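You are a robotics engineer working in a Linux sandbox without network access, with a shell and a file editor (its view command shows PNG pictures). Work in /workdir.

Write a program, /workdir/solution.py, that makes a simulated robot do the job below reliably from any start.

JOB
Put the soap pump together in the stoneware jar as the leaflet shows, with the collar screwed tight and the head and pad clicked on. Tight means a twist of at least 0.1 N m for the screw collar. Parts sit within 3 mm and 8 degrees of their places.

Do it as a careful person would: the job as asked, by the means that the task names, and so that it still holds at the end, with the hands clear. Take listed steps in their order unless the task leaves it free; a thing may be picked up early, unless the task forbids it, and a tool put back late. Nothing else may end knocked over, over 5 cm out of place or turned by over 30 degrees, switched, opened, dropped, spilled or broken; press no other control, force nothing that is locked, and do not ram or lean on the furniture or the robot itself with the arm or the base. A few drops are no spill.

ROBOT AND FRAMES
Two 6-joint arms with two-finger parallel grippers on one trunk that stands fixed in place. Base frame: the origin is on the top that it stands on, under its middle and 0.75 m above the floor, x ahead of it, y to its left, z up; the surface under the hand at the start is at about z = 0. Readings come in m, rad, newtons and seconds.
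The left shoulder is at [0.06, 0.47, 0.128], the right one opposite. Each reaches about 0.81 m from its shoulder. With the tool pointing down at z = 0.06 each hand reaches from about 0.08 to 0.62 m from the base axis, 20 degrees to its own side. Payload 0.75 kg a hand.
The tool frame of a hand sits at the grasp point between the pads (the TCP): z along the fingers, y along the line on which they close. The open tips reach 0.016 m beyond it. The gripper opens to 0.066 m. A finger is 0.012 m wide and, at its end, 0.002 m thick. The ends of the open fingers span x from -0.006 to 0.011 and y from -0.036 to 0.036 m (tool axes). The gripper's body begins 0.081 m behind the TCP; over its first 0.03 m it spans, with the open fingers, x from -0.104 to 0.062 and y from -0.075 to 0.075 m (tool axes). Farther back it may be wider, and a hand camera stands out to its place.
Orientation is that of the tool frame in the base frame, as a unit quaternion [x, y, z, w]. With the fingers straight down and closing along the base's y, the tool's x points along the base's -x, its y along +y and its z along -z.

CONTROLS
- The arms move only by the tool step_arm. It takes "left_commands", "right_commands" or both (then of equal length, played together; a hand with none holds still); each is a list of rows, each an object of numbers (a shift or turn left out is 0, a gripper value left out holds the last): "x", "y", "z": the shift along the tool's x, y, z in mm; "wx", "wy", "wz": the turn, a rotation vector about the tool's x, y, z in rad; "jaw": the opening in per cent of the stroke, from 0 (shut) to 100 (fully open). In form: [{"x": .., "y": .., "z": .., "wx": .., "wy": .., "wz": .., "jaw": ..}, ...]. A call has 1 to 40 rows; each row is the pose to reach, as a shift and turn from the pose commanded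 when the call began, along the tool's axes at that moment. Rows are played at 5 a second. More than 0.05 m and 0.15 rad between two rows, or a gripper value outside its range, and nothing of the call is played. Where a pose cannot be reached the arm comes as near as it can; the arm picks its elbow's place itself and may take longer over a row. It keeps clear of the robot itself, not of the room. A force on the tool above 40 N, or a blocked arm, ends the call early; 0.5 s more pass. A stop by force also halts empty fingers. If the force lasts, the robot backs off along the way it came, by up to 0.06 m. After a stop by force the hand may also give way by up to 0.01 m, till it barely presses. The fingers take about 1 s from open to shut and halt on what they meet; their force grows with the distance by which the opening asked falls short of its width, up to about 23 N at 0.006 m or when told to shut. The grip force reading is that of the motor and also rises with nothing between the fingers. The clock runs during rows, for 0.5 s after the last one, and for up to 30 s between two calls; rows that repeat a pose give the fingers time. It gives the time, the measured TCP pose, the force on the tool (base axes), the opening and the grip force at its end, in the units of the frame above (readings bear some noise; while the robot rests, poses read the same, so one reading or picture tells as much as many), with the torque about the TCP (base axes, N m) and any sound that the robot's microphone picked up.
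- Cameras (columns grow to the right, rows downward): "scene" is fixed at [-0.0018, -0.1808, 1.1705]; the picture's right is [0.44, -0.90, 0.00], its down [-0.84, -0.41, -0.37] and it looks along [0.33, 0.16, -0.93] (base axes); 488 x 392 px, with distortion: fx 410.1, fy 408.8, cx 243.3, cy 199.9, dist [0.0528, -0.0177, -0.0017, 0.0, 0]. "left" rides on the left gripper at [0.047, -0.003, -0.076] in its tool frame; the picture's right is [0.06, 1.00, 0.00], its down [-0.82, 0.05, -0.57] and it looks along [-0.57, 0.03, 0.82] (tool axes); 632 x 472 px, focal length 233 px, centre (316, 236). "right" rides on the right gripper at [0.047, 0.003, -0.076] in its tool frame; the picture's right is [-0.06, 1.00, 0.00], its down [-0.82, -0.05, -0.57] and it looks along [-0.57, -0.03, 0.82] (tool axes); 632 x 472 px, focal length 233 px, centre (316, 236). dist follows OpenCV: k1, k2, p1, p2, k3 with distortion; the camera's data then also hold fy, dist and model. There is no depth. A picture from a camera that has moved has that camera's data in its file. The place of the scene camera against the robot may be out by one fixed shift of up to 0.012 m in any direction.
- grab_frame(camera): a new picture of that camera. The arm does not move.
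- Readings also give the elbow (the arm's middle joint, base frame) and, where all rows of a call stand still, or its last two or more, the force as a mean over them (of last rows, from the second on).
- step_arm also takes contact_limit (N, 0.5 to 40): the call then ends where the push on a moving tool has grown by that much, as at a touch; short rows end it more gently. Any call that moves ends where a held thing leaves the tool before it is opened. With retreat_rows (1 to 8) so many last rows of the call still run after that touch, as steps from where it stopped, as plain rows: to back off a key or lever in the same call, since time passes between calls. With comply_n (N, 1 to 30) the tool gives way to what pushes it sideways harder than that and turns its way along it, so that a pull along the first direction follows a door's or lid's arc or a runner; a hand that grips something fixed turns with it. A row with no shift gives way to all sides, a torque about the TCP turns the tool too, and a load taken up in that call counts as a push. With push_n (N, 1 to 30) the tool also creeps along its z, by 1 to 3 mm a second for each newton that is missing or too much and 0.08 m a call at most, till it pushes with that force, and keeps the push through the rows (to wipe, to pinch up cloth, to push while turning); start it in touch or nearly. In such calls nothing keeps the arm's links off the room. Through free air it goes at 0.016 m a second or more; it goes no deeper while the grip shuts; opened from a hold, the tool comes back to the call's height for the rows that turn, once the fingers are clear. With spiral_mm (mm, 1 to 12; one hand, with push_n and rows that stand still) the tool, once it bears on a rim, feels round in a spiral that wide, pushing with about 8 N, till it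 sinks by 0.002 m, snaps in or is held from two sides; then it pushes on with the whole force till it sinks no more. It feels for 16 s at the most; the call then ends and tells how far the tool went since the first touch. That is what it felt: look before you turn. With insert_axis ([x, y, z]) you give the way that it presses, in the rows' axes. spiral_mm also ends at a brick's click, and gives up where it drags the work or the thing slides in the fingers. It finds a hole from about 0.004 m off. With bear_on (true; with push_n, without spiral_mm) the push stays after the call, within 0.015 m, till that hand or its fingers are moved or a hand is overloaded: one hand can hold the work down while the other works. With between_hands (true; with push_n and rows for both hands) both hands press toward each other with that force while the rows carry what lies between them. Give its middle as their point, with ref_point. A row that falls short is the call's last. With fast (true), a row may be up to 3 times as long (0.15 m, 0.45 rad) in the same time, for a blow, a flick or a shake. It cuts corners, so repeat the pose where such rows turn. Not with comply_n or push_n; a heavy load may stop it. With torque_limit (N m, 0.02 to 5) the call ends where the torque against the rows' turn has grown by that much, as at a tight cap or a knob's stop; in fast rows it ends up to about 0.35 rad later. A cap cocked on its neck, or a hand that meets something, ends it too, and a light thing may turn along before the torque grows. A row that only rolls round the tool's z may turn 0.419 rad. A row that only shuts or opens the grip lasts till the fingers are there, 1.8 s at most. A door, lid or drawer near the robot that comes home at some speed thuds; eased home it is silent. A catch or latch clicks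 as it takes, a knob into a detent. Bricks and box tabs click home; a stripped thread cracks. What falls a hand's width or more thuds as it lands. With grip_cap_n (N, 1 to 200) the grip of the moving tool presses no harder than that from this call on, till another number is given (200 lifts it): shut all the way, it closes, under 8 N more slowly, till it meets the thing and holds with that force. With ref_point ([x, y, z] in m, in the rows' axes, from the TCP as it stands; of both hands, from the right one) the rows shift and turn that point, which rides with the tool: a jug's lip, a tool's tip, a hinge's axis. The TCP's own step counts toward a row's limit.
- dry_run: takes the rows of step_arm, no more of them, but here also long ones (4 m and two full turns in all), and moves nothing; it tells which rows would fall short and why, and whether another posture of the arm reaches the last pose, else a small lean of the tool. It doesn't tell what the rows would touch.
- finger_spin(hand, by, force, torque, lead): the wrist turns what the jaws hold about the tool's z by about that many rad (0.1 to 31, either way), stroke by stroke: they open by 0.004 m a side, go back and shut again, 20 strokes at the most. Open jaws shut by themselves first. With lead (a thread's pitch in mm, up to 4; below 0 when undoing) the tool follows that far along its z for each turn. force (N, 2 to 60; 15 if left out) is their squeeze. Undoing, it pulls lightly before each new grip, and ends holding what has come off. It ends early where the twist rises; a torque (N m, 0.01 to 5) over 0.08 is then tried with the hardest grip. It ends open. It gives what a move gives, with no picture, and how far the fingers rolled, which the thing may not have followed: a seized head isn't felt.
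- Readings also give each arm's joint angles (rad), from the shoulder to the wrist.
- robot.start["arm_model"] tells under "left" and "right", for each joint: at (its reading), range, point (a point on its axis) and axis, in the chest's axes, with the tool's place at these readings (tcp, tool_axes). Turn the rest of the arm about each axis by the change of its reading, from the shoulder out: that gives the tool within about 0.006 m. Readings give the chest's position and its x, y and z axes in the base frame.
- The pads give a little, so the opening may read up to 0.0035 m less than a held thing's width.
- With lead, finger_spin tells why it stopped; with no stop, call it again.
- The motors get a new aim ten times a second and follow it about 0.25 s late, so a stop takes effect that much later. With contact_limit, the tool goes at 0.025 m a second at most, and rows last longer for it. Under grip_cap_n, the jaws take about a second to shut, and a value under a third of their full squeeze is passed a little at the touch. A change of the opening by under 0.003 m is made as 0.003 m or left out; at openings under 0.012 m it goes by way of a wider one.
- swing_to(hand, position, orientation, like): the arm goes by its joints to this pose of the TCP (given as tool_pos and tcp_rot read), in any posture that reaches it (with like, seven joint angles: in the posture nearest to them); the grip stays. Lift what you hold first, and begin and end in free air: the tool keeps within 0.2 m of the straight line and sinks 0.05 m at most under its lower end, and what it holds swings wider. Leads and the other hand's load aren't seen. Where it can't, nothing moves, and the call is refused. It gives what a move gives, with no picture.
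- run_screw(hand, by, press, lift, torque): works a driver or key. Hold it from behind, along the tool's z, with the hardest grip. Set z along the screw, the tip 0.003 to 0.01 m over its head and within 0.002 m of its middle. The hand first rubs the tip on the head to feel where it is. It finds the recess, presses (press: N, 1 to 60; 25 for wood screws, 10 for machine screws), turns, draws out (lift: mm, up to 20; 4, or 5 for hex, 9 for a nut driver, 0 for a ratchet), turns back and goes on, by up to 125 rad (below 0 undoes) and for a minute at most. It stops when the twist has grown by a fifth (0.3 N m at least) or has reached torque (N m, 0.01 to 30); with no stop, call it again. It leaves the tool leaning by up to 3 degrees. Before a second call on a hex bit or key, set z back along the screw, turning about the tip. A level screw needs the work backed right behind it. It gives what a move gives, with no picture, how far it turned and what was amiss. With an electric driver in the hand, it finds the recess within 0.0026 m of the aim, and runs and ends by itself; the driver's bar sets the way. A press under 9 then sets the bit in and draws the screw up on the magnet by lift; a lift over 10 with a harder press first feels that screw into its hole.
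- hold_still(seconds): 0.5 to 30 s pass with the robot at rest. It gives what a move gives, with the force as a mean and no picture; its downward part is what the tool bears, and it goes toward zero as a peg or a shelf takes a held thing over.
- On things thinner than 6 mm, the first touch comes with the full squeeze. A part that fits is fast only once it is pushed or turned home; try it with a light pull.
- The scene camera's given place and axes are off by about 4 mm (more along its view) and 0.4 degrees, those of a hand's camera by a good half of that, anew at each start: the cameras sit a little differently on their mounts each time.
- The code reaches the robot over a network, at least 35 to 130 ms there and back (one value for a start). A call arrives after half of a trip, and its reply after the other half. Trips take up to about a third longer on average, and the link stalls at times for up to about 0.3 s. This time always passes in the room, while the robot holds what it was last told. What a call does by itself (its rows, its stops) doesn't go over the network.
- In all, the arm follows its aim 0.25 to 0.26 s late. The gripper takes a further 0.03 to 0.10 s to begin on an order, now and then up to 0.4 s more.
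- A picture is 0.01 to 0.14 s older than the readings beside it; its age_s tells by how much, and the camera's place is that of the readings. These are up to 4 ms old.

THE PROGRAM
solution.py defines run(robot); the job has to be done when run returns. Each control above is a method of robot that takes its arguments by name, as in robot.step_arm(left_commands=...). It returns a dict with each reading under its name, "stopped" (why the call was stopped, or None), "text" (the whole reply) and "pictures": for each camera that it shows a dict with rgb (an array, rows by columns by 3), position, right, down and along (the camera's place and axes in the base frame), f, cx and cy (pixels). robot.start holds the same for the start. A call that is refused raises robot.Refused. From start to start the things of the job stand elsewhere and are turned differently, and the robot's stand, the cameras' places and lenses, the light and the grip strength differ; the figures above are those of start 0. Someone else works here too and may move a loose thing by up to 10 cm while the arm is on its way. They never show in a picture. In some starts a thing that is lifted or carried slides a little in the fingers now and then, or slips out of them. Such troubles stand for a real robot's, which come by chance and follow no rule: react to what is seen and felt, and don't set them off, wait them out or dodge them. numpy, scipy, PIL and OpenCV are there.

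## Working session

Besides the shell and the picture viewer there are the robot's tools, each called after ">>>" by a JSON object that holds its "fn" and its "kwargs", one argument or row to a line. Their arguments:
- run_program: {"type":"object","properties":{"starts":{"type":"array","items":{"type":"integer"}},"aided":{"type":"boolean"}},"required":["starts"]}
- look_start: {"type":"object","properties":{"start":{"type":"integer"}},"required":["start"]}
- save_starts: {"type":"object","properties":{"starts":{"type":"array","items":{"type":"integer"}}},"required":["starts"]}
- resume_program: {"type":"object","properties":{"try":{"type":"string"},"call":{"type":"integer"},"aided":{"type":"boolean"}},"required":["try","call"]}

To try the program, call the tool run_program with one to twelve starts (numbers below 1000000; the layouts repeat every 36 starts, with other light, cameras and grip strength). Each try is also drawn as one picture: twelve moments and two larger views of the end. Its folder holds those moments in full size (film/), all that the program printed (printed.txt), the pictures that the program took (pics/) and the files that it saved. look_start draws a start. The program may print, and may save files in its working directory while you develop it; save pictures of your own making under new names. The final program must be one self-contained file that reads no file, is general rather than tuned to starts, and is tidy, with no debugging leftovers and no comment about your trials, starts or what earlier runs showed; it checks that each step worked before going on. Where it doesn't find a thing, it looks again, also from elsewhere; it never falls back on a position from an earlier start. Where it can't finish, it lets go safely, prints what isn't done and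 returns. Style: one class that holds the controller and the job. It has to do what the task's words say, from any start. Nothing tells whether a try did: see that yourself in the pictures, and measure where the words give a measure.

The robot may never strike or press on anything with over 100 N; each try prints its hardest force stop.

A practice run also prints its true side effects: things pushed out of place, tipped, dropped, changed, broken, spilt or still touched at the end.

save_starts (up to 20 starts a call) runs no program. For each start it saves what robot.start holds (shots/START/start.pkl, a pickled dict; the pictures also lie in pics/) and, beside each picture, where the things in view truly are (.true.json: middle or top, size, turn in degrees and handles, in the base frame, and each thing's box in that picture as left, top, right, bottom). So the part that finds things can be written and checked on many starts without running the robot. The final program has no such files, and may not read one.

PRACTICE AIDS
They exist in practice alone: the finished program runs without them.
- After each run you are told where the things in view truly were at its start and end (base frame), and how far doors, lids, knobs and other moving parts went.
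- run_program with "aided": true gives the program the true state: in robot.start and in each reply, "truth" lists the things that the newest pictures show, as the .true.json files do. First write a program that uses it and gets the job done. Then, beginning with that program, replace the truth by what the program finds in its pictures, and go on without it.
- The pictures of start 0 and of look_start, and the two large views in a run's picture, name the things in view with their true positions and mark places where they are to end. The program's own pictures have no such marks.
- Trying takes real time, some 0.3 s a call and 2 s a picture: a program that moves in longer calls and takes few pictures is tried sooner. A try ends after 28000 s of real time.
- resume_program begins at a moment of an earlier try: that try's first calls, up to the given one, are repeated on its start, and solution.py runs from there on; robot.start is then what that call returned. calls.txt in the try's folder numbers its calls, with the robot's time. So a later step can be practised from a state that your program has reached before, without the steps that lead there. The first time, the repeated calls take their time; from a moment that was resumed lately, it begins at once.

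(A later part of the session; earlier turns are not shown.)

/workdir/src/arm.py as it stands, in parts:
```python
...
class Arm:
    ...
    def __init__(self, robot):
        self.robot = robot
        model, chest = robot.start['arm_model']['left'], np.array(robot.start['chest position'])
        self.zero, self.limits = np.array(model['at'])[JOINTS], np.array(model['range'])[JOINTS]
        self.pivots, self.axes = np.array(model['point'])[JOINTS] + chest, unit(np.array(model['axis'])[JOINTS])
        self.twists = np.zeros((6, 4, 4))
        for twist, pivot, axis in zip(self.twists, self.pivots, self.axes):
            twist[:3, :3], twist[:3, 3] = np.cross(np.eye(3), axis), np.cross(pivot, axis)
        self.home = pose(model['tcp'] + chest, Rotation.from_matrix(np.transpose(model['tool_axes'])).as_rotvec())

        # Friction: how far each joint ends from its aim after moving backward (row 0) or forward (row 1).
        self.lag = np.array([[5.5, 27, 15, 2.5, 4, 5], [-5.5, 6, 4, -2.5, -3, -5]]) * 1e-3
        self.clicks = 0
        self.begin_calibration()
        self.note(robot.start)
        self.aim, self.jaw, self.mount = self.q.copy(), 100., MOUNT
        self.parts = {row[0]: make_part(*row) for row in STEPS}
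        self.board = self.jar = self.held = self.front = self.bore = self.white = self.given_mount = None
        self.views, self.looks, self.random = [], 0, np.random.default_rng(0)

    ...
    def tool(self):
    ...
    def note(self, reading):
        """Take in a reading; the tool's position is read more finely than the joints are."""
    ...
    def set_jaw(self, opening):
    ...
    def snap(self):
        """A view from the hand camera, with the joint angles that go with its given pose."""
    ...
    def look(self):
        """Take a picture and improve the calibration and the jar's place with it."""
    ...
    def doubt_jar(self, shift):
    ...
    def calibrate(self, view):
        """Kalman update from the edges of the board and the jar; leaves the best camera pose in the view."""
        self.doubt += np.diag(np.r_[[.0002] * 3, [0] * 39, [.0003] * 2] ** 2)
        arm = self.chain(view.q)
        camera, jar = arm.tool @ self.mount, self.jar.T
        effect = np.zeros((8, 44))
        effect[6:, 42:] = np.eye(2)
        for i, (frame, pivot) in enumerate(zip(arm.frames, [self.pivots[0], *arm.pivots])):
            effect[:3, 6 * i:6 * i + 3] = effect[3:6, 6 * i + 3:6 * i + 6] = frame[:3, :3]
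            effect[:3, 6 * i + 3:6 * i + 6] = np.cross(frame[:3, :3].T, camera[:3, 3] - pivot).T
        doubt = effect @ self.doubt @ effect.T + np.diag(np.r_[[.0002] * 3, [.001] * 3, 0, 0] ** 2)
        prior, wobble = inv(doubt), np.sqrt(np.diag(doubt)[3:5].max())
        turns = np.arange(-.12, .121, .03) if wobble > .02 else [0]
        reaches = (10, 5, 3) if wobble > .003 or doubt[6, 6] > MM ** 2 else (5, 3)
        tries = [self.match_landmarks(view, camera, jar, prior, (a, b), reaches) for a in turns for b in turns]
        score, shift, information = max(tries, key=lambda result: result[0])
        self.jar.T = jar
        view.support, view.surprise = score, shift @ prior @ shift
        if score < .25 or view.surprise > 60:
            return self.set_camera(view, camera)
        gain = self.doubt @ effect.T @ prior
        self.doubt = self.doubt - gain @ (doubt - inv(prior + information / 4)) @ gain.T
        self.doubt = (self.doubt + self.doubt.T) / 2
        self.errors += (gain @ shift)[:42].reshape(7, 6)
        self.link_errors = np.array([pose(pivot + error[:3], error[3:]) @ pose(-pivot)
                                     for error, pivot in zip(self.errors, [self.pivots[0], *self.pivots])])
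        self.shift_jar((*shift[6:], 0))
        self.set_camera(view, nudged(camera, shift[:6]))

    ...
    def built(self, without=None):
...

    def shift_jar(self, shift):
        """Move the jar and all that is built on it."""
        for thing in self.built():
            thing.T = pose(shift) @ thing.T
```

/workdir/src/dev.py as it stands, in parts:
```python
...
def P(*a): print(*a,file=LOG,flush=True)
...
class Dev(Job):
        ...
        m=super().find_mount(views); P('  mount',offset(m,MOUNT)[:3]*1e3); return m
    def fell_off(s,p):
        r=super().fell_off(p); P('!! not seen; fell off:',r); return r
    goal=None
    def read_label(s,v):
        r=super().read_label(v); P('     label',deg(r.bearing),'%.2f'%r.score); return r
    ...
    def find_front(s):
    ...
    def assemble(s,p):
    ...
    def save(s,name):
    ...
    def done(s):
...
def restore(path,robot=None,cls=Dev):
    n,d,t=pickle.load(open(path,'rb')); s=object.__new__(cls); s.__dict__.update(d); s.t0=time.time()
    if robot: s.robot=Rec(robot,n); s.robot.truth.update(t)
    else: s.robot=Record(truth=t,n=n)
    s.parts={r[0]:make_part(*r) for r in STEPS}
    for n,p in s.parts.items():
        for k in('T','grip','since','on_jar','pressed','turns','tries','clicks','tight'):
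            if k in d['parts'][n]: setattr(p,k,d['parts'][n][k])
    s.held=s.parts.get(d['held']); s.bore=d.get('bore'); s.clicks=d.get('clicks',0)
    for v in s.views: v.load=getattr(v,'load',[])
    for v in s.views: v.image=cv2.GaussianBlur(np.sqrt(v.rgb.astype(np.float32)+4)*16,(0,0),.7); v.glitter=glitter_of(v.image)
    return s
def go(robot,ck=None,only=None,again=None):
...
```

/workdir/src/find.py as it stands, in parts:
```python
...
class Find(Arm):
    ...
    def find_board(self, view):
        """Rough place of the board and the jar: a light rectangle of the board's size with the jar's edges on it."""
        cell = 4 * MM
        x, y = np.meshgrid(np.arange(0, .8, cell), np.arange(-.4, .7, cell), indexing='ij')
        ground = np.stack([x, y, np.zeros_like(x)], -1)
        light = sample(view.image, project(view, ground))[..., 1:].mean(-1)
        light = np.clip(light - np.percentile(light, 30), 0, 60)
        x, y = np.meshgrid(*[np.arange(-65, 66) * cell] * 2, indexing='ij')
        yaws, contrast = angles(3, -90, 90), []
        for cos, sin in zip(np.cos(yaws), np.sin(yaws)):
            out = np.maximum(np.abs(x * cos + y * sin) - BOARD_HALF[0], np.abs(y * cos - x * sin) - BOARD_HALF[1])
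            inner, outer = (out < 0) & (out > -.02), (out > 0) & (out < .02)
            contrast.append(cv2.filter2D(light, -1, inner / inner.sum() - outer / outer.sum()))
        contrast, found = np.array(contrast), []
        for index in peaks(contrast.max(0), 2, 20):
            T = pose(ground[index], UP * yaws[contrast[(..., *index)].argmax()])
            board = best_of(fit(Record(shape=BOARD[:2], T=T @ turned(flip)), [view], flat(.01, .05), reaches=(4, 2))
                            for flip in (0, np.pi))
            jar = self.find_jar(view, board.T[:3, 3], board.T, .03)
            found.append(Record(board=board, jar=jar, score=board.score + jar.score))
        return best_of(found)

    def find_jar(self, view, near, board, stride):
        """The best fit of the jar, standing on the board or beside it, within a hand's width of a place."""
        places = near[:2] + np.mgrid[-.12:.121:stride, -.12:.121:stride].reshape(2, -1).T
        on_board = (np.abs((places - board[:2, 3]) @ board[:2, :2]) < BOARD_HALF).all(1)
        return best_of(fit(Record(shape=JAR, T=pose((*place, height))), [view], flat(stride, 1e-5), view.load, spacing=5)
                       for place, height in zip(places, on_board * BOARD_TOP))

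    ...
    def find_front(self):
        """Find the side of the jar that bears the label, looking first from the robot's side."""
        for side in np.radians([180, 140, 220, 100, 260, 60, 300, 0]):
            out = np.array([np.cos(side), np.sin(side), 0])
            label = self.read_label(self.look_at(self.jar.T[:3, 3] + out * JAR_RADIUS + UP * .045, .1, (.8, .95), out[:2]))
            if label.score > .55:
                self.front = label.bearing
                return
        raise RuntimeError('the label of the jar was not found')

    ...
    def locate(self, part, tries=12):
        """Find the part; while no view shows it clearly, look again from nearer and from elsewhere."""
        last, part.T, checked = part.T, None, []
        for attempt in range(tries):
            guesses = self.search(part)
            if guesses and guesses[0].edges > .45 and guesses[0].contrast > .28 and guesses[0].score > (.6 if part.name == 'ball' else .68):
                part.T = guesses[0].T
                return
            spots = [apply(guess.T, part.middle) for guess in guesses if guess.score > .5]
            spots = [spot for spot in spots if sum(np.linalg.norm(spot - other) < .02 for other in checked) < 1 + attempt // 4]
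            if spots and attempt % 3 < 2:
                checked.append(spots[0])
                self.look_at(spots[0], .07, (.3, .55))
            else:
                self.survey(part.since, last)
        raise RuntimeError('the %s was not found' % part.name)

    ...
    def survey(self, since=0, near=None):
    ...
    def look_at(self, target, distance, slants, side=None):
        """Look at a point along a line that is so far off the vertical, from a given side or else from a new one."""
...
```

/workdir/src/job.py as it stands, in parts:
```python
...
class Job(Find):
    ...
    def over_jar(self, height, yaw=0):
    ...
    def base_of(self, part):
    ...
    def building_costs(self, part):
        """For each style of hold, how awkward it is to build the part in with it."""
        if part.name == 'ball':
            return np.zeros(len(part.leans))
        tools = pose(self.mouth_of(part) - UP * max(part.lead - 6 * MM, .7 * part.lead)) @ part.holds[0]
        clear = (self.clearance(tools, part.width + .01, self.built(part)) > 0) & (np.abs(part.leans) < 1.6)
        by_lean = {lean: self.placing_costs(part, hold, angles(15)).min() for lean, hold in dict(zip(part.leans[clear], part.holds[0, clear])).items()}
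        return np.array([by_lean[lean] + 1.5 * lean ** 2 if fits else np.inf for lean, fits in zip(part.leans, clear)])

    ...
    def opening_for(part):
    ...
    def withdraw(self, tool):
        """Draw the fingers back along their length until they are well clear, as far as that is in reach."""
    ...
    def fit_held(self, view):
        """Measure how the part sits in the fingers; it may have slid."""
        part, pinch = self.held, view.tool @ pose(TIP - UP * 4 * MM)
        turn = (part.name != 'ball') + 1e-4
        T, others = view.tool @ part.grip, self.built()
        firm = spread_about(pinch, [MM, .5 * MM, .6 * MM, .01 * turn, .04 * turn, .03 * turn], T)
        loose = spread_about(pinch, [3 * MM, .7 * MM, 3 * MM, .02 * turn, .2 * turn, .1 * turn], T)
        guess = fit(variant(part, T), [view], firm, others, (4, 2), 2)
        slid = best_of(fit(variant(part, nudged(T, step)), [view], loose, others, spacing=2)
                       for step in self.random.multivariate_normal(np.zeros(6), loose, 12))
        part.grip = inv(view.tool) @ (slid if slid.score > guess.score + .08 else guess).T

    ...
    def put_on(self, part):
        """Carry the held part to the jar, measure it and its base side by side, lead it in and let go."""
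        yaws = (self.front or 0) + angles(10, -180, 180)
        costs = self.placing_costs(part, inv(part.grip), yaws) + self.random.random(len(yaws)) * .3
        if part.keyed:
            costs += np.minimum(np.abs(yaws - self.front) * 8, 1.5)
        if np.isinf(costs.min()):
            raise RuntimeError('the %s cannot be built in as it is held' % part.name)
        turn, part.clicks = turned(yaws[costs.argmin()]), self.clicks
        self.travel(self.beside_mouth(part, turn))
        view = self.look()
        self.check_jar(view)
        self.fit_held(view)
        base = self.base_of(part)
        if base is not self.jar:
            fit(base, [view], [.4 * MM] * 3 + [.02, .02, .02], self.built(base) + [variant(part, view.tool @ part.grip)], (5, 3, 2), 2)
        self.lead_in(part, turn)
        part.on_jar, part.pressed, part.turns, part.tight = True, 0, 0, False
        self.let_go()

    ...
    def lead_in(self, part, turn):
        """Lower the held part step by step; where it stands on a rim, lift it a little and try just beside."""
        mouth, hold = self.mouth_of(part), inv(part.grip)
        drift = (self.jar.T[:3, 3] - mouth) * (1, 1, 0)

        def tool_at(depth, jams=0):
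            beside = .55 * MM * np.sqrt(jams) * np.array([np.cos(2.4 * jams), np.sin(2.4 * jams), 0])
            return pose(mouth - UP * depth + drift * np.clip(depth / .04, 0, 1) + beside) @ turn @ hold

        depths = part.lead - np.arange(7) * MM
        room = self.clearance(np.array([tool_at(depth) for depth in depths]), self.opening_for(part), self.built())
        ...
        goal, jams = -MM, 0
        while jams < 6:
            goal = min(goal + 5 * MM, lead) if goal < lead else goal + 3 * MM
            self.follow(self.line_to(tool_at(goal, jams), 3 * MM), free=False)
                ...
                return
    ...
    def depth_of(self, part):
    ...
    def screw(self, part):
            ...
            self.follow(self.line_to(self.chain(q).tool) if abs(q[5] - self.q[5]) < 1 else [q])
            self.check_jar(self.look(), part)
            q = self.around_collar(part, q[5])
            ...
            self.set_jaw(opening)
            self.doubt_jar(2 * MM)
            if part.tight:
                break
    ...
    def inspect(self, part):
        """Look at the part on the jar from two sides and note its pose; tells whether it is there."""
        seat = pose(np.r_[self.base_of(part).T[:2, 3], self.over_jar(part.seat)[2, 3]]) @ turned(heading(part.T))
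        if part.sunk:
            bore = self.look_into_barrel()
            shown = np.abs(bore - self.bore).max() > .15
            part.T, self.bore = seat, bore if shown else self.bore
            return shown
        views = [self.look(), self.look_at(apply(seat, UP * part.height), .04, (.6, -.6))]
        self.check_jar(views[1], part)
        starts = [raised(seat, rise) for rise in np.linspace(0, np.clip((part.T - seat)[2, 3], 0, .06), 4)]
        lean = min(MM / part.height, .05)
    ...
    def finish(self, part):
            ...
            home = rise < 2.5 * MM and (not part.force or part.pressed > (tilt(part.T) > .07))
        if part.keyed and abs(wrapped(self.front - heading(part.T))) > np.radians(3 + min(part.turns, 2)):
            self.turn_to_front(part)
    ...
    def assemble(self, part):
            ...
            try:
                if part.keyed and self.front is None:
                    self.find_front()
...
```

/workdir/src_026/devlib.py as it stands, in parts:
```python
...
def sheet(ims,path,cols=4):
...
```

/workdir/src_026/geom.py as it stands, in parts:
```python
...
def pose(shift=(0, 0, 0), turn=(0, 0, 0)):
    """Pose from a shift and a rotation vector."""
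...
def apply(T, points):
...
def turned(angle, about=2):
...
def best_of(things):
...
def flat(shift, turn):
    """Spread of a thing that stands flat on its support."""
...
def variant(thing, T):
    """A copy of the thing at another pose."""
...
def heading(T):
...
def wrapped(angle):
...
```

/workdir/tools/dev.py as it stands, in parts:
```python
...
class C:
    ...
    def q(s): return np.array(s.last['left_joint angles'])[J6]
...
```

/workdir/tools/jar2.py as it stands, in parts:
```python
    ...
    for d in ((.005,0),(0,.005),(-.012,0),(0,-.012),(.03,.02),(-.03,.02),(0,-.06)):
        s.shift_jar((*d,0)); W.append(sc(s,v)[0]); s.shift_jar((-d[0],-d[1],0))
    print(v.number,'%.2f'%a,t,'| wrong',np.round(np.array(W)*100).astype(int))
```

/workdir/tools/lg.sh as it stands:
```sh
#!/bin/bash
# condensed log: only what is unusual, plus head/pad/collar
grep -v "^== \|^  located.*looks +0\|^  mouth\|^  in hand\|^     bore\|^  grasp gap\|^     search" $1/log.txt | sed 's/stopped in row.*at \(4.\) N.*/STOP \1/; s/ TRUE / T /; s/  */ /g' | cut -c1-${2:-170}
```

View /workdir/view/m.png

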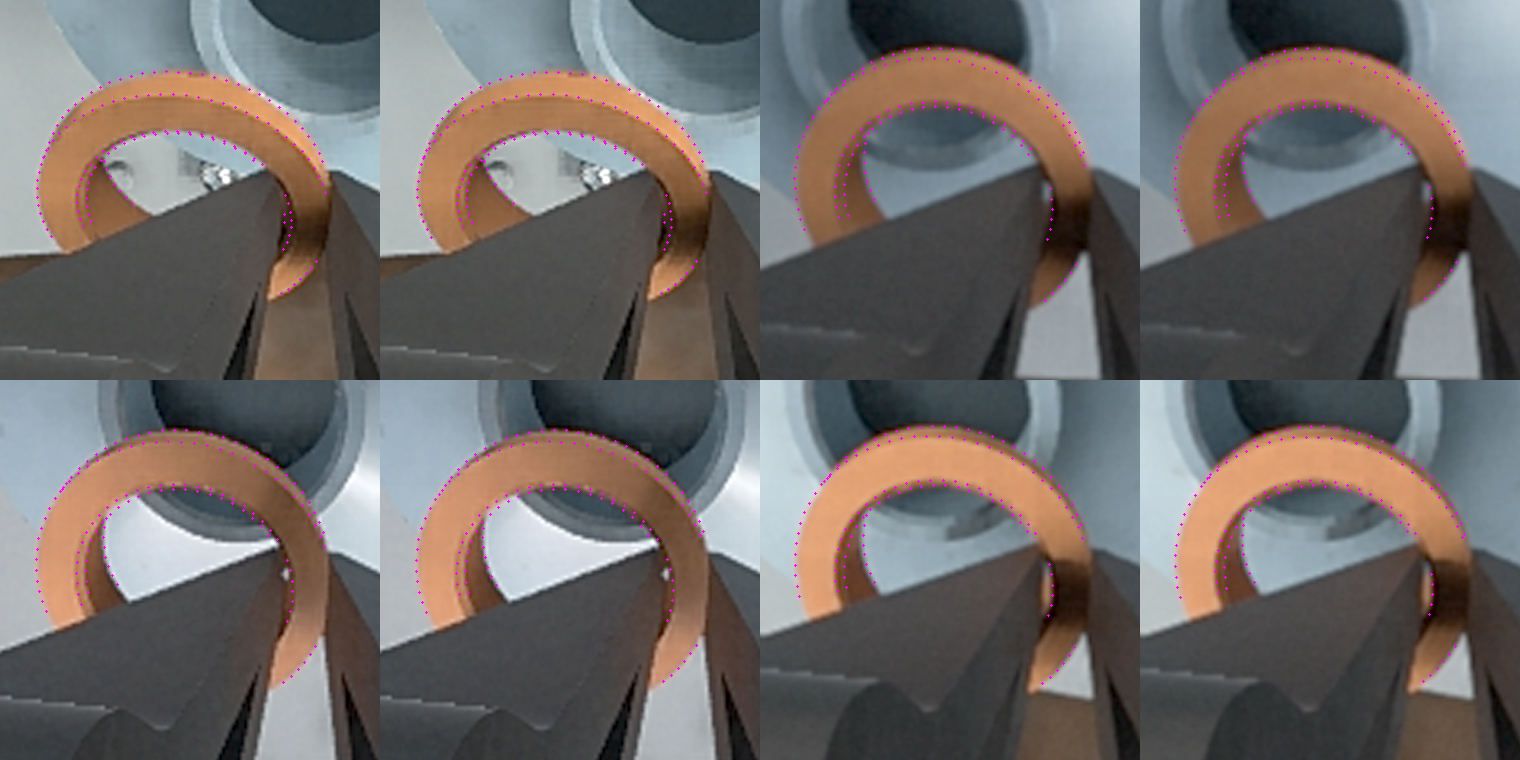

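```bash
cd /workdir; export OMP_NUM_THREADS=1 OPENBLAS_NUM_THREADS=1; python - <<'E'
import sys; sys.path.insert(0,'tools'); from ed import *
sub(F,"jar = self.find_jar(view, board.T[:3, 3], board.T, .03)","jar = self.find_jar(JAR, view, board.T[:3, 3], board.T, .03)")
cut(F,"    def find_jar(self","    def read_label",'''    def find_jar(self, shape, view, near, board, stride):
        """The best fit of the jar, standing on the board or beside it, within a hand's width of a place."""
        places = near[:2] + np.mgrid[-.12:.121:stride, -.12:.121:stride].reshape(2, -1).T
        on_board = (np.abs((places - board[:2, 3]) @ board[:2, :2]) < BOARD_HALF).all(1)
        return best_of(fit(Record(shape=shape, T=pose((*place, height))), [view], flat(stride, 1e-5), view.load, spacing=5)
                       for place, height in zip(places, on_board * BOARD_TOP))

    def check_jar(self, view):
        """Make sure that the jar stands where it is thought to; if it has to be sought, the step is broken off."""
        shape = [variant(piece, inv(self.jar.T) @ thing.T @ piece.T) for thing in self.built() for piece in thing.shape]
        here, found = (fit(Record(shape=shape, T=self.jar.T), [view], flat(shift, 1e-5), view.load, reaches)
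                       for shift, reaches in ((.5 * MM, (3,)), (5 * MM, (16, 8, 4, 2))))
        if here.seen < 60 or here.score > max(.22, found.score - .1):
            return
        surveys = 0
        while found.score < .33 or found.seen < 60:
            if (surveys := surveys + 1) > 6:
                raise RuntimeError('the jar is not to be seen')
            found = self.find_jar(shape, self.survey(view.number, self.jar.T), self.jar.T[:3, 3], self.board.T, .012)
        self.front_seen &= np.linalg.norm(found.T - self.jar.T) < 3 * MM
        self.move_jar(found.T @ inv(self.jar.T))
        self.doubt_jar(MM)
        if surveys:
            raise RuntimeError('the jar had to be found again')

''')
sub(F,"""                self.front = label.bearing
                return
""","""                for part in self.built()[1:]:
                    part.T = self.jar.T @ turned(label.bearing - self.front) @ inv(self.jar.T) @ part.T
                self.front, self.front_seen = label.bearing, True
                return
""")
sub(A,"self.shift_jar((*shift[6:], 0))","self.move_jar(pose((*shift[6:], 0)))")
sub(A,'''    def shift_jar(self, shift):
        """Move the jar and all that is built on it."""
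        for thing in self.built():
            thing.T = pose(shift) @ thing.T''','''    def move_jar(self, change):
        """Move the jar and all that is built on it."""
        for thing in self.built():
            thing.T = change @ thing.T''')
sub(A,"self.board = self.jar = self.held = self.front = self.bore = self.white = self.given_mount = None","self.board = self.jar = self.held = self.bore = self.white = self.given_mount = None\n        self.front, self.front_seen = np.pi, False")
sub(J,"(self.front or 0) + angles","self.front + angles")
sub(J,"if part.keyed and self.front is None:","if part.keyed and not self.front_seen:")
sub(J,"self.check_jar(self.look(), part)","self.check_jar(self.look())")
sub(J,"""        seat = pose(np.r_[self.base_of(part).T[:2, 3], self.over_jar(part.seat)[2, 3]]) @ turned(heading(part.T))
        if part.sunk:""","""        if part.sunk:""")
sub(J,"part.T, self.bore = seat, bore if shown else self.bore","part.T, self.bore = self.over_jar(part.seat), bore if shown else self.bore")
sub(J,"""        views = [self.look(), self.look_at(apply(seat, UP * part.height), .04, (.6, -.6))]
        self.check_jar(views[1], part)
""","""        self.check_jar(first := self.look())
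        views = [first, self.look_at(self.over_jar(part.seat + part.height)[:3, 3], .04, (.6, -.6))]
        self.check_jar(views[1])
        seat = pose(np.r_[self.base_of(part).T[:2, 3], self.over_jar(part.seat)[2, 3]]) @ turned(heading(part.T))
""")
sub(J,"""        if part.keyed and abs(wrapped(""","""        if part.keyed and not self.front_seen:
            self.find_front()
        elif part.keyed and abs(wrapped(""")
sub(J,"""            self.doubt_jar(2 * MM)
            if part.tight:""","""            self.doubt_jar(2 * MM)
            if part.tight:""")
# in-hand prior, lean preference, wider feel pattern
sub(J,"[MM, .5 * MM, .6 * MM, .01 * turn, .04 * turn, .03 * turn]","[.5 * MM, .25 * MM, .25 * MM, .005 * turn, .02 * turn, .02 * turn]")
sub(J,"by_lean[lean] + 1.5 * lean ** 2 if fits","by_lean[lean] + 1.5 * lean ** 2 + max(-lean, 0) if fits")
sub(J,"""            beside = .55 * MM * np.sqrt(jams) * np.array([np.cos(2.4 * jams), np.sin(2.4 * jams), 0])
""","""            beside = np.sqrt(jams) * MM * (1.1 * np.cos(2.4 * jams) * np.cross(across, UP) + .5 * np.sin(2.4 * jams) * across)
""")
sub(J,"""        drift = (self.jar.T[:3, 3] - mouth) * (1, 1, 0)
""","""        drift, across = (self.jar.T[:3, 3] - mouth) * (1, 1, 0), (turn @ hold)[:3, 1]
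""")
sub(J,'''        """Lower the held part step by step; where it stands on a rim, lift it a little and try just beside."""''',
'''        """Lower the held part step by step; where it stands on a rim, lift it a little and try just beside.

        The tries spread most along the finger pads, as the picture shows the part's place least well that way."""''')
sub(J,"while jams < 6:","while jams < 8:")
sub(J,"goal = min(goal + 5 * MM, lead) if goal < lead else goal + 3 * MM","goal = min(min(goal + 5 * MM, lead) if goal < lead else goal + 3 * MM, max(goal + MM, self.depth_of(part) + 6.5 * MM))")
# locate: a doubtful find is accepted after further looks
sub(F,"""            if guesses and guesses[0].edges > .45 and guesses[0].contrast > .28 and guesses[0].score > (.6 if part.name == 'ball' else .68):""",
"""            enough = (.58 if part.name == 'ball' else .68) - .015 * attempt
            if guesses and guesses[0].edges > enough - .23 and guesses[0].contrast > .28 and guesses[0].score > enough:""")
sub(D,"s.held=s.parts.get(d['held']);","s.front_seen=d.get('front_seen',s.front is not None); s.front=np.pi if s.front is None else s.front\n    s.held=s.parts.get(d['held']);")
sub(D,"    def fell_off(s,p):","""    def check_jar(s,v):
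        T=s.jar.T
        try: return super().check_jar(v)
        finally:
            if s.jar.T is not T: P('!! jar shifted',(s.jar.T-T)[:3,3]*1e3,'true',s.robot.truth.get('stoneware jar',{}).get('centre'),s.jar.T[:2,3].round(4))
    def fell_off(s,p):""")
E
sed -i 's/shift_jar((\*d,0))/move_jar(pose((*d,0)))/' tools/jar2.py
cat > tools/jar3.py <<'E'
import sys,pickle,time; sys.path.insert(0,'src')
from dev import *
s=restore('runs/027_start58/ck_trouble309.pkl')
V=s.views; it=iter(V[-6:]); s.survey=lambda *a: next(it)
for v in V[-9:-6]:
    t=time.time()
    try: s.check_jar(v); print(v.number,'ok',time.time()-t)
    except RuntimeError as e: print(v.number,e,time.time()-t)
for ck in ('027_start58/ck_trouble460','027_start39/ck_pad','027_start39/ck_collar','027_start39/ck_seal','026_start5/ck_head'):
    s=restore('runs/%s.pkl'%ck); s.survey=lambda *a: 1/0
    for v in s.views[-5:]: s.check_jar(v)
s=restore('runs/027_start58/ck_trouble460.pkl')
for d in (.003,.005,.008):
    s.move_jar(pose((d,0,0))); s.check_jar(s.views[-3])
E
python tools/jar3.py
```

```text
54 ok 0.06576108932495117
!! jar shifted [-27.5   2.7   0. ] true [0.353, 0.172, 0.066] [0.4 0.2]
55 the jar had to be found again 11.622159004211426
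56 ok 0.07266426086425781
!! jar shifted [-2.6  0.3 -0. ] true [0.354, 0.171, 0.066] [0.4 0.2]
!! jar shifted [-5. -0. -0.] true [0.354, 0.171, 0.066] [0.4 0.2]
!! jar shifted [-8.  0. -0.] true [0.354, 0.171, 0.066] [0.4 0.2]
```

```bash
cd /workdir; cat > solution.py <<'E'
import sys; sys.path.insert(0,'/workdir/src')
from dev import *
def show(s,tag):
    s.robot.grab_frame(camera='scene'); v=s.snap(); cv2.imwrite('x_%s.png'%tag,v.rgb[...,::-1])
    t=s.robot.truth; r=s.reading
    P(tag,{k:(t[k]['centre'],t[k]['tilt'],t[k]['yaw']) for k in('stoneware jar','screw collar')},'tip',apply(s.tool,TIP)*1e3,'F',r['left_contact_force'],'gap',s.opening)
def run(robot):
    if robot.start['time']<1: return go(robot)
    s=restore('/workdir/runs/027_start58/ck_trouble309.pkl',robot); s.note(robot.start); s.aim=s.q-s.lag[1]; s.jaw=0.
    p=s.parts['collar']; show(s,'a'); tool=s.tool
    s.set_jaw(s.opening_for(p)); show(s,'b')
    s.withdraw(tool); show(s,'c')
E
```

```text
(no output)
```

>>> {"fn": "resume_program", "kwargs": {
  "try": "027_start58",
  "call": 291,
  "aided": true
}}

```text
start 58: the program ran to its end; ended at 737 s after 8 calls; force stops 0; side effects: none; picture: runs/028_start58/film.png
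truly, at the start (base frame, m): neck seal middle [0.265, 0.325, 0.013], turned -90.0 degrees; pump barrel middle [0.435, 0.33, 0.039], turned -90.0 degrees; dip tube middle [0.435, 0.27, 0.04], turned -90.0 degrees; valve ball middle [0.227, 0.098, 0.014], turned 33.0 degrees; pump spring middle [0.451, 0.069, 0.021], turned 86.0 degrees; piston middle [0.265, 0.005, 0.038], turned -90.0 degrees; guide ring middle [0.234, 0.24, 0.017], turned 78.0 degrees; lock sleeve middle [0.275, 0.167, 0.014], turned -65.0 degrees; screw collar middle [0.504, -0.003, 0.019], turned -159.0 degrees; spout head middle [0.492, 0.256, 0.013], turned 62.0 degrees; thumb pad middle [0.34, 0.325, 0.013], turned -90.0 degrees; white spray button middle [0.399, 0.446, 0.109], slid to -0.0 (shut 0.0, open 0.005); spray hood middle [0.399, 0.446, 0.106], turned -25.0 degrees; blue spray button middle [0.461, 0.436, 0.124], slid to -0.0 (shut 0.0, open 0.005); spray top middle [0.399, 0.446, 0.053], turned -25.0 degrees; spray top middle [0.461, 0.436, 0.061], turned 20.0 degrees
truly, at the end (base frame, m): piston middle [0.38, 0.169, 0.147], turned -119.0 degrees; guide ring middle [0.38, 0.169, 0.138], turned -23.0 degrees; lock sleeve middle [0.275, 0.167, 0.014], turned -65.0 degrees; screw collar middle [0.381, 0.169, 0.132], turned -94.0 degrees; spout head middle [0.492, 0.256, 0.013], turned 60.0 degrees; thumb pad middle [0.34, 0.325, 0.013], turned -90.0 degrees; stoneware jar middle [0.381, 0.169, 0.066], turned -90.0 degrees; parts board middle [0.36, 0.17, 0.022], turned -90.0 degrees; bottle cap middle [0.3, -0.33, 0.081], turned -85.0 degrees; dosing cup middle [0.495, -0.08, 0.024], turned -70.0 degrees; white spray button middle [0.399, 0.446, 0.109], slid to -0.0 (shut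 0.0, open 0.005); blue spray button middle [0.461, 0.436, 0.124], slid to -0.0 (shut 0.0, open 0.005); medium travel bottle middle [0.3, -0.33, 0.043], turned -85.0 degrees; spray top middle [0.461, 0.436, 0.061], turned 20.0 degrees; spray top middle [0.399, 0.446, 0.053], turned -25.0 degrees; medium travel bottle middle [0.39, -0.335, 0.043], turned -95.0 degrees
truly, parts that move: white spray button slides from 0 (shut) to 5 (open) mm: -0 at the start, -0 to -0 on the way, -0 at the end; blue spray button slides from 0 (shut) to 5 (open) mm: -0 at the start, -0 to -0 on the way, -0 at the end; soap pump slides from 0 (shut) to 11 (open) mm: -0 at the start, -0 to -0 on the way, -0 at the end
```

```bash
cd /workdir; cat runs/028*/log.txt
```

```text
a {'stoneware jar': ([0.381, 0.169, 0.066], 0, -90.0), 'screw collar': ([0.381, 0.169, 0.136], 1, -95.0)} tip [382.2 171.3 136.8] F [-1.0, -0.1, 1.8] gap 0.0439
b {'stoneware jar': ([0.381, 0.169, 0.066], 0, -90.0), 'screw collar': ([0.381, 0.169, 0.132], 0, -94.0)} tip [382.3 170.8 134.2] F [-0.8, 1.8, 0.2] gap 0.0569
c {'stoneware jar': ([0.381, 0.169, 0.066], 0, -90.0), 'screw collar': ([0.381, 0.169, 0.132], 0, -94.0)} tip [372.7 148.7 163.8] F [-3.4, 7.5, -2.5] gap 0.0569
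```

```bash
cd /workdir; export OMP_NUM_THREADS=1 OPENBLAS_NUM_THREADS=1; python - <<'E'
import sys; sys.path.insert(0,'src')
from dev import *
s=restore('runs/027_start58/ck_trouble309.pkl')
for v in s.views[-9:-7]: print(v.number,apply(v.tool,TIP)*1e3,v.tool[:3,2].round(2).tolist(),v.q.round(3).tolist(),v.opening)
print(s.lag*1e3)
v=s.views[-8]
sheet([cv2.imread('runs/028_start58/x_%s.png'%k)[...,::-1] for k in 'bc']+[v.rgb],'view/m.png',3)
E
cat runs/028_start58/calls.txt | tail -9
```

```text
54 [370.6 165.2 207.8] [0.36, 0.6, -0.71] [1.065, 0.494, 1.093, -0.668, 1.938, -1.13] 0.0439
55 [368.4 146.6 164.8] [0.34, 0.6, -0.73] [1.079, 0.571, 1.099, -0.62, 1.886, -1.086] 0.0569
[[ 4.8 26.9 21.2  4.2 -1.1  4.9]
 [-5.7  4.5  3.5 -0.8 -4.6 -4.7]]
291 732.3 s step_arm
292 732.6 s grab_frame
293 732.7 s grab_frame
294 734.9 s step_arm
295 735.0 s grab_frame
296 735.1 s grab_frame
297 737.1 s step_arm
298 737.2 s grab_frame
299 737.3 s grab_frame
```

View /workdir/view/m.png

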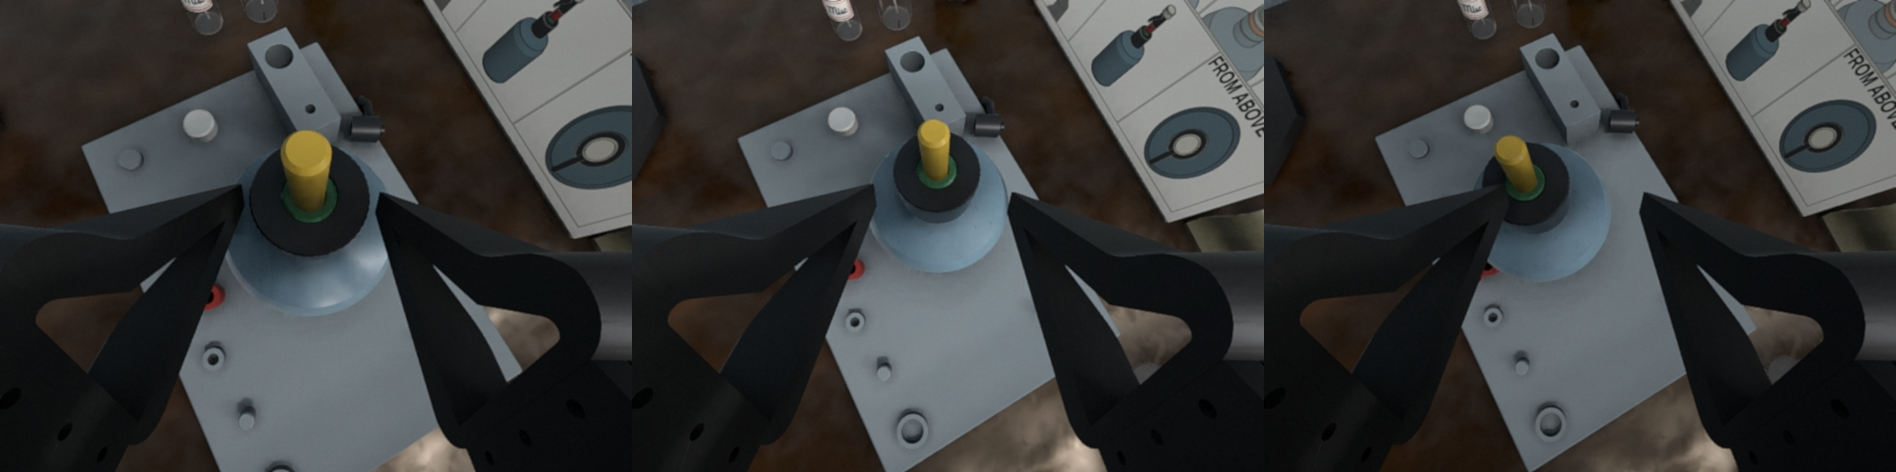

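```bash
cd /workdir; cat > solution.py <<'E'
import sys; sys.path.insert(0,'/workdir/src')
from dev import *
def run(robot):
    s=restore('/workdir/runs/027_start58/ck_trouble309.pkl',robot); s.note(robot.start); s.aim=s.q-s.lag[1]; s.jaw=0.; s.views=s.views[:-8]
    p=s.parts['collar']; tool=s.tool
    s.set_jaw(s.opening_for(p)); s.withdraw(tool)
    try:
        for n in ('collar','sleeve','head','sleeve','head','pad'): s.assemble(s.parts[n])
    except BaseException: P(traceback.format_exc()[-600:]); s.save('fail')
    s.done()
E
```

```text
(no output)
```

>>> {"fn": "resume_program", "kwargs": {
  "try": "027_start58",
  "call": 291,
  "aided": true
}}

```text
start 58: the program ran to its end; ended at 1156 s after 221 calls; force stops 0; side effects: none; picture: runs/029_start58/film.png
truly, at the start (base frame, m): neck seal middle [0.265, 0.325, 0.013], turned -90.0 degrees; pump barrel middle [0.435, 0.33, 0.039], turned -90.0 degrees; dip tube middle [0.435, 0.27, 0.04], turned -90.0 degrees; valve ball middle [0.227, 0.098, 0.014], turned 33.0 degrees; pump spring middle [0.451, 0.069, 0.021], turned 86.0 degrees; piston middle [0.265, 0.005, 0.038], turned -90.0 degrees; guide ring middle [0.234, 0.24, 0.017], turned 78.0 degrees; lock sleeve middle [0.275, 0.167, 0.014], turned -65.0 degrees; screw collar middle [0.504, -0.003, 0.019], turned -159.0 degrees; spout head middle [0.492, 0.256, 0.013], turned 62.0 degrees; thumb pad middle [0.34, 0.325, 0.013], turned -90.0 degrees; white spray button middle [0.399, 0.446, 0.109], slid to -0.0 (shut 0.0, open 0.005); spray hood middle [0.399, 0.446, 0.106], turned -25.0 degrees; blue spray button middle [0.461, 0.436, 0.124], slid to -0.0 (shut 0.0, open 0.005); spray top middle [0.399, 0.446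, 0.053], turned -25.0 degrees; spray top middle [0.461, 0.436, 0.061], turned 20.0 degrees
truly, at the end (base frame, m): guide ring middle [0.381, 0.169, 0.137], turned -25.0 degrees; lock sleeve middle [0.375, 0.17, 0.154], turned -88.0 degrees; screw collar middle [0.381, 0.169, 0.126], turned 63.0 degrees; spout head middle [0.361, 0.17, 0.178], turned -90.0 degrees; thumb pad middle [0.38, 0.17, 0.194], turned -100.0 degrees; stoneware jar middle [0.381, 0.169, 0.066], turned -91.0 degrees; parts board middle [0.36, 0.17, 0.022], turned -90.0 degrees; bottle cap middle [0.3, -0.33, 0.081], turned -85.0 degrees; blue spray button middle [0.461, 0.436, 0.124], slid to -0.0 (shut 0.0, open 0.005); white spray button middle [0.399, 0.446, 0.109], slid to -0.0 (shut 0.0, open 0.005); medium travel bottle middle [0.3, -0.33, 0.043], turned -85.0 degrees; spray top middle [0.461, 0.436, 0.061], turned 20.0 degrees; spray top middle [0.399, 0.446, 0.053], turned -25.0 degrees; medium travel bottle middle [0.39, -0.335, 0.043], turned -95.0 degrees; dosing cup middle [0.495, -0.08, 0.024], turned -70.0 degrees; tall spray bottle middle [0.461, 0.436, 0.053], turned 20.0 degrees
truly, parts that move: white spray button slides from 0 (shut) to 5 (open) mm: -0 at the start, -0 to -0 on the way, -0 at the end; blue spray button slides from 0 (shut) to 5 (open) mm: -0 at the start, -0 to -0 on the way, -0 at the end; soap pump slides from 0 (shut) to 11 (open) mm: -0 at the start, -0 to -0 on the way, -0 at the end; pump swivel turns from 0 (shut) to 360 (open) degrees: 0 at the start, 0 to 0 on the way, 0 at the end
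```

```bash
cd /workdir; bash tools/lg.sh runs/029_start58 260
```

```text
>> collar call 311 t=736 real 6
 inspect collar True [ -0.2 -0.2 111.3] tilt 1 yaw 0.66+0.29 n285 T c[0. 0.] foot 112 tilt 0 yaw -94.0
 screw collar call 314
 stroke [-0.2 0.3] 12/11 4/8 10/10 10/9 7/10 5/11 12/10 8/8 9/11 9/11 7/9 12/7 12/7 10/9 9/9 8/11 13/6 11/6 8/6 13/6 8/6 11/6 9/6 7/7 | sank 3.6 free 0.09 ([0.381, 0.169], -90.0) T c[0. 0.] foot 109 tilt 0 yaw -9.0
 stroke [-0.3 0.9] 8/5 8/7 10/8 8/8 11/6 12/6 8/6 10/7 7/9 7/8 9/7 9/8 13/6 7/7 9/7 11/8 12/8 9/6 10/8 10/10 11/7 11/9 9/9 9/6 | sank 3.1 free 0.09 ([0.381, 0.169], -90.0) T c[0. 0.] foot 106 tilt 0 yaw 76.0
 stroke [ 0.3 -0.6] 28/10 42/5 | sank 0.3 free 0.09 ([0.381, 0.169], -91.0) T c[0. 0.] foot 105 tilt 0 yaw 63.0
 inspect collar True [ 0. 0.3 105.3] tilt 1 yaw 0.66+0.51 n254 T c[0. 0.] foot 106 tilt 0 yaw 63.0
>> sleeve call 404 t=867 real 371
 label 180 0.90
 front 180 T -91.0
 plan sleeve lean 15 slant 14 
 confirm sleeve True [-0. -0.3 -0.3] tilt 0 0.70+0.78
 led (-0.0 1.3) (-0.6 0.4) (-0.8 0.5) (-1.0 0.1) (1.0 0.3) (0.1 -0.5) 5/4 9/9 13/14 19/19 24/24 29/29
 inspect sleeve True [ 0. -0.2 140.1] tilt 1 yaw -178 0.66+0.63 n173 T c[-6. 0.] foot 140 tilt 0 yaw -89.0
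>> head call 433 t=934 real 476
 plan head lean 90 slant 20 
 confirm head True [ 0.6 0.2 -0.9] tilt 90 0.47+0.58
 led (-0.3 -0.7) (-0.6 0.5) (-1.8 1.1) (1.3 -0.1) (-0.1 0.4) (-1.3 0.9) 4/4 7/9 8/11 11/14
 inspect head True [ -0.1 0.5 161. ] tilt 0 yaw -32 0.48+0.45 n417 T c[16. -9.] foot 161 tilt 2 yaw 58.0
 turn_to_front head call 462
 inspect head True [ 0.1 0.4 160.6] tilt 2 yaw -179 0.55+0.50 n396 T c[-20. 1.] foot 161 tilt 3 yaw -89.0
 press head call 474
 [482 step_arm] ['heard: snap']
 202.7@3 191.7@2 190.2@3 189.9@1 189.5@6 187.9@11 186.6@15 182.6@20 198.6@-3
 inspect head True [ -0.7 -0.4 154.2] tilt 3 yaw 180 0.51+0.36 n355 T c[-20. 1.] foot 154 tilt 1 yaw -90.0
>> sleeve call 486 t=1056 real 825
 inspect sleeve True [ -0.2 0.6 141.1] tilt 3 yaw -180 0.55+0.47 n93 T c[-6. 0.] foot 140 tilt 0 yaw -88.0
>> head call 490 t=1067 real 836
 inspect head True [ -0.5 1. 154. ] tilt 1 yaw -179 0.44+0.55 n452 T c[-20. 1.] foot 154 tilt 1 yaw -90.0
>> pad call 493 t=1075 real 844
 plan pad lean 0 slant 3 
 confirm pad True [-0.4 0.5 -0.8] tilt 0 0.61+0.81
 led (1.0 1.7) (-0.1 0.5) (-0.8 0.9) (0.9 0.1) (-0.1 0.0) (-0.6 -0.6) 3/2
 inspect pad True [ -0.3 0.4 183.3] tilt 1 yaw 0.62+0.62 n287 T c[0. 1.] foot 183 tilt 1 yaw -100.0
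 press pad call 517
 [526 step_arm] ['heard: snap']
 202.2@2 195.2@2 195.2@4 195.1@3 194.9@11 194.8@12 194.5@19 194.0@22 193.1@27 213.4@-4
 inspect pad True [ -0.4 0.7 181.5] tilt 2 yaw 0.65+0.80 n246 T c[-1. 1.] foot 181 tilt 0 yaw -100.0
```

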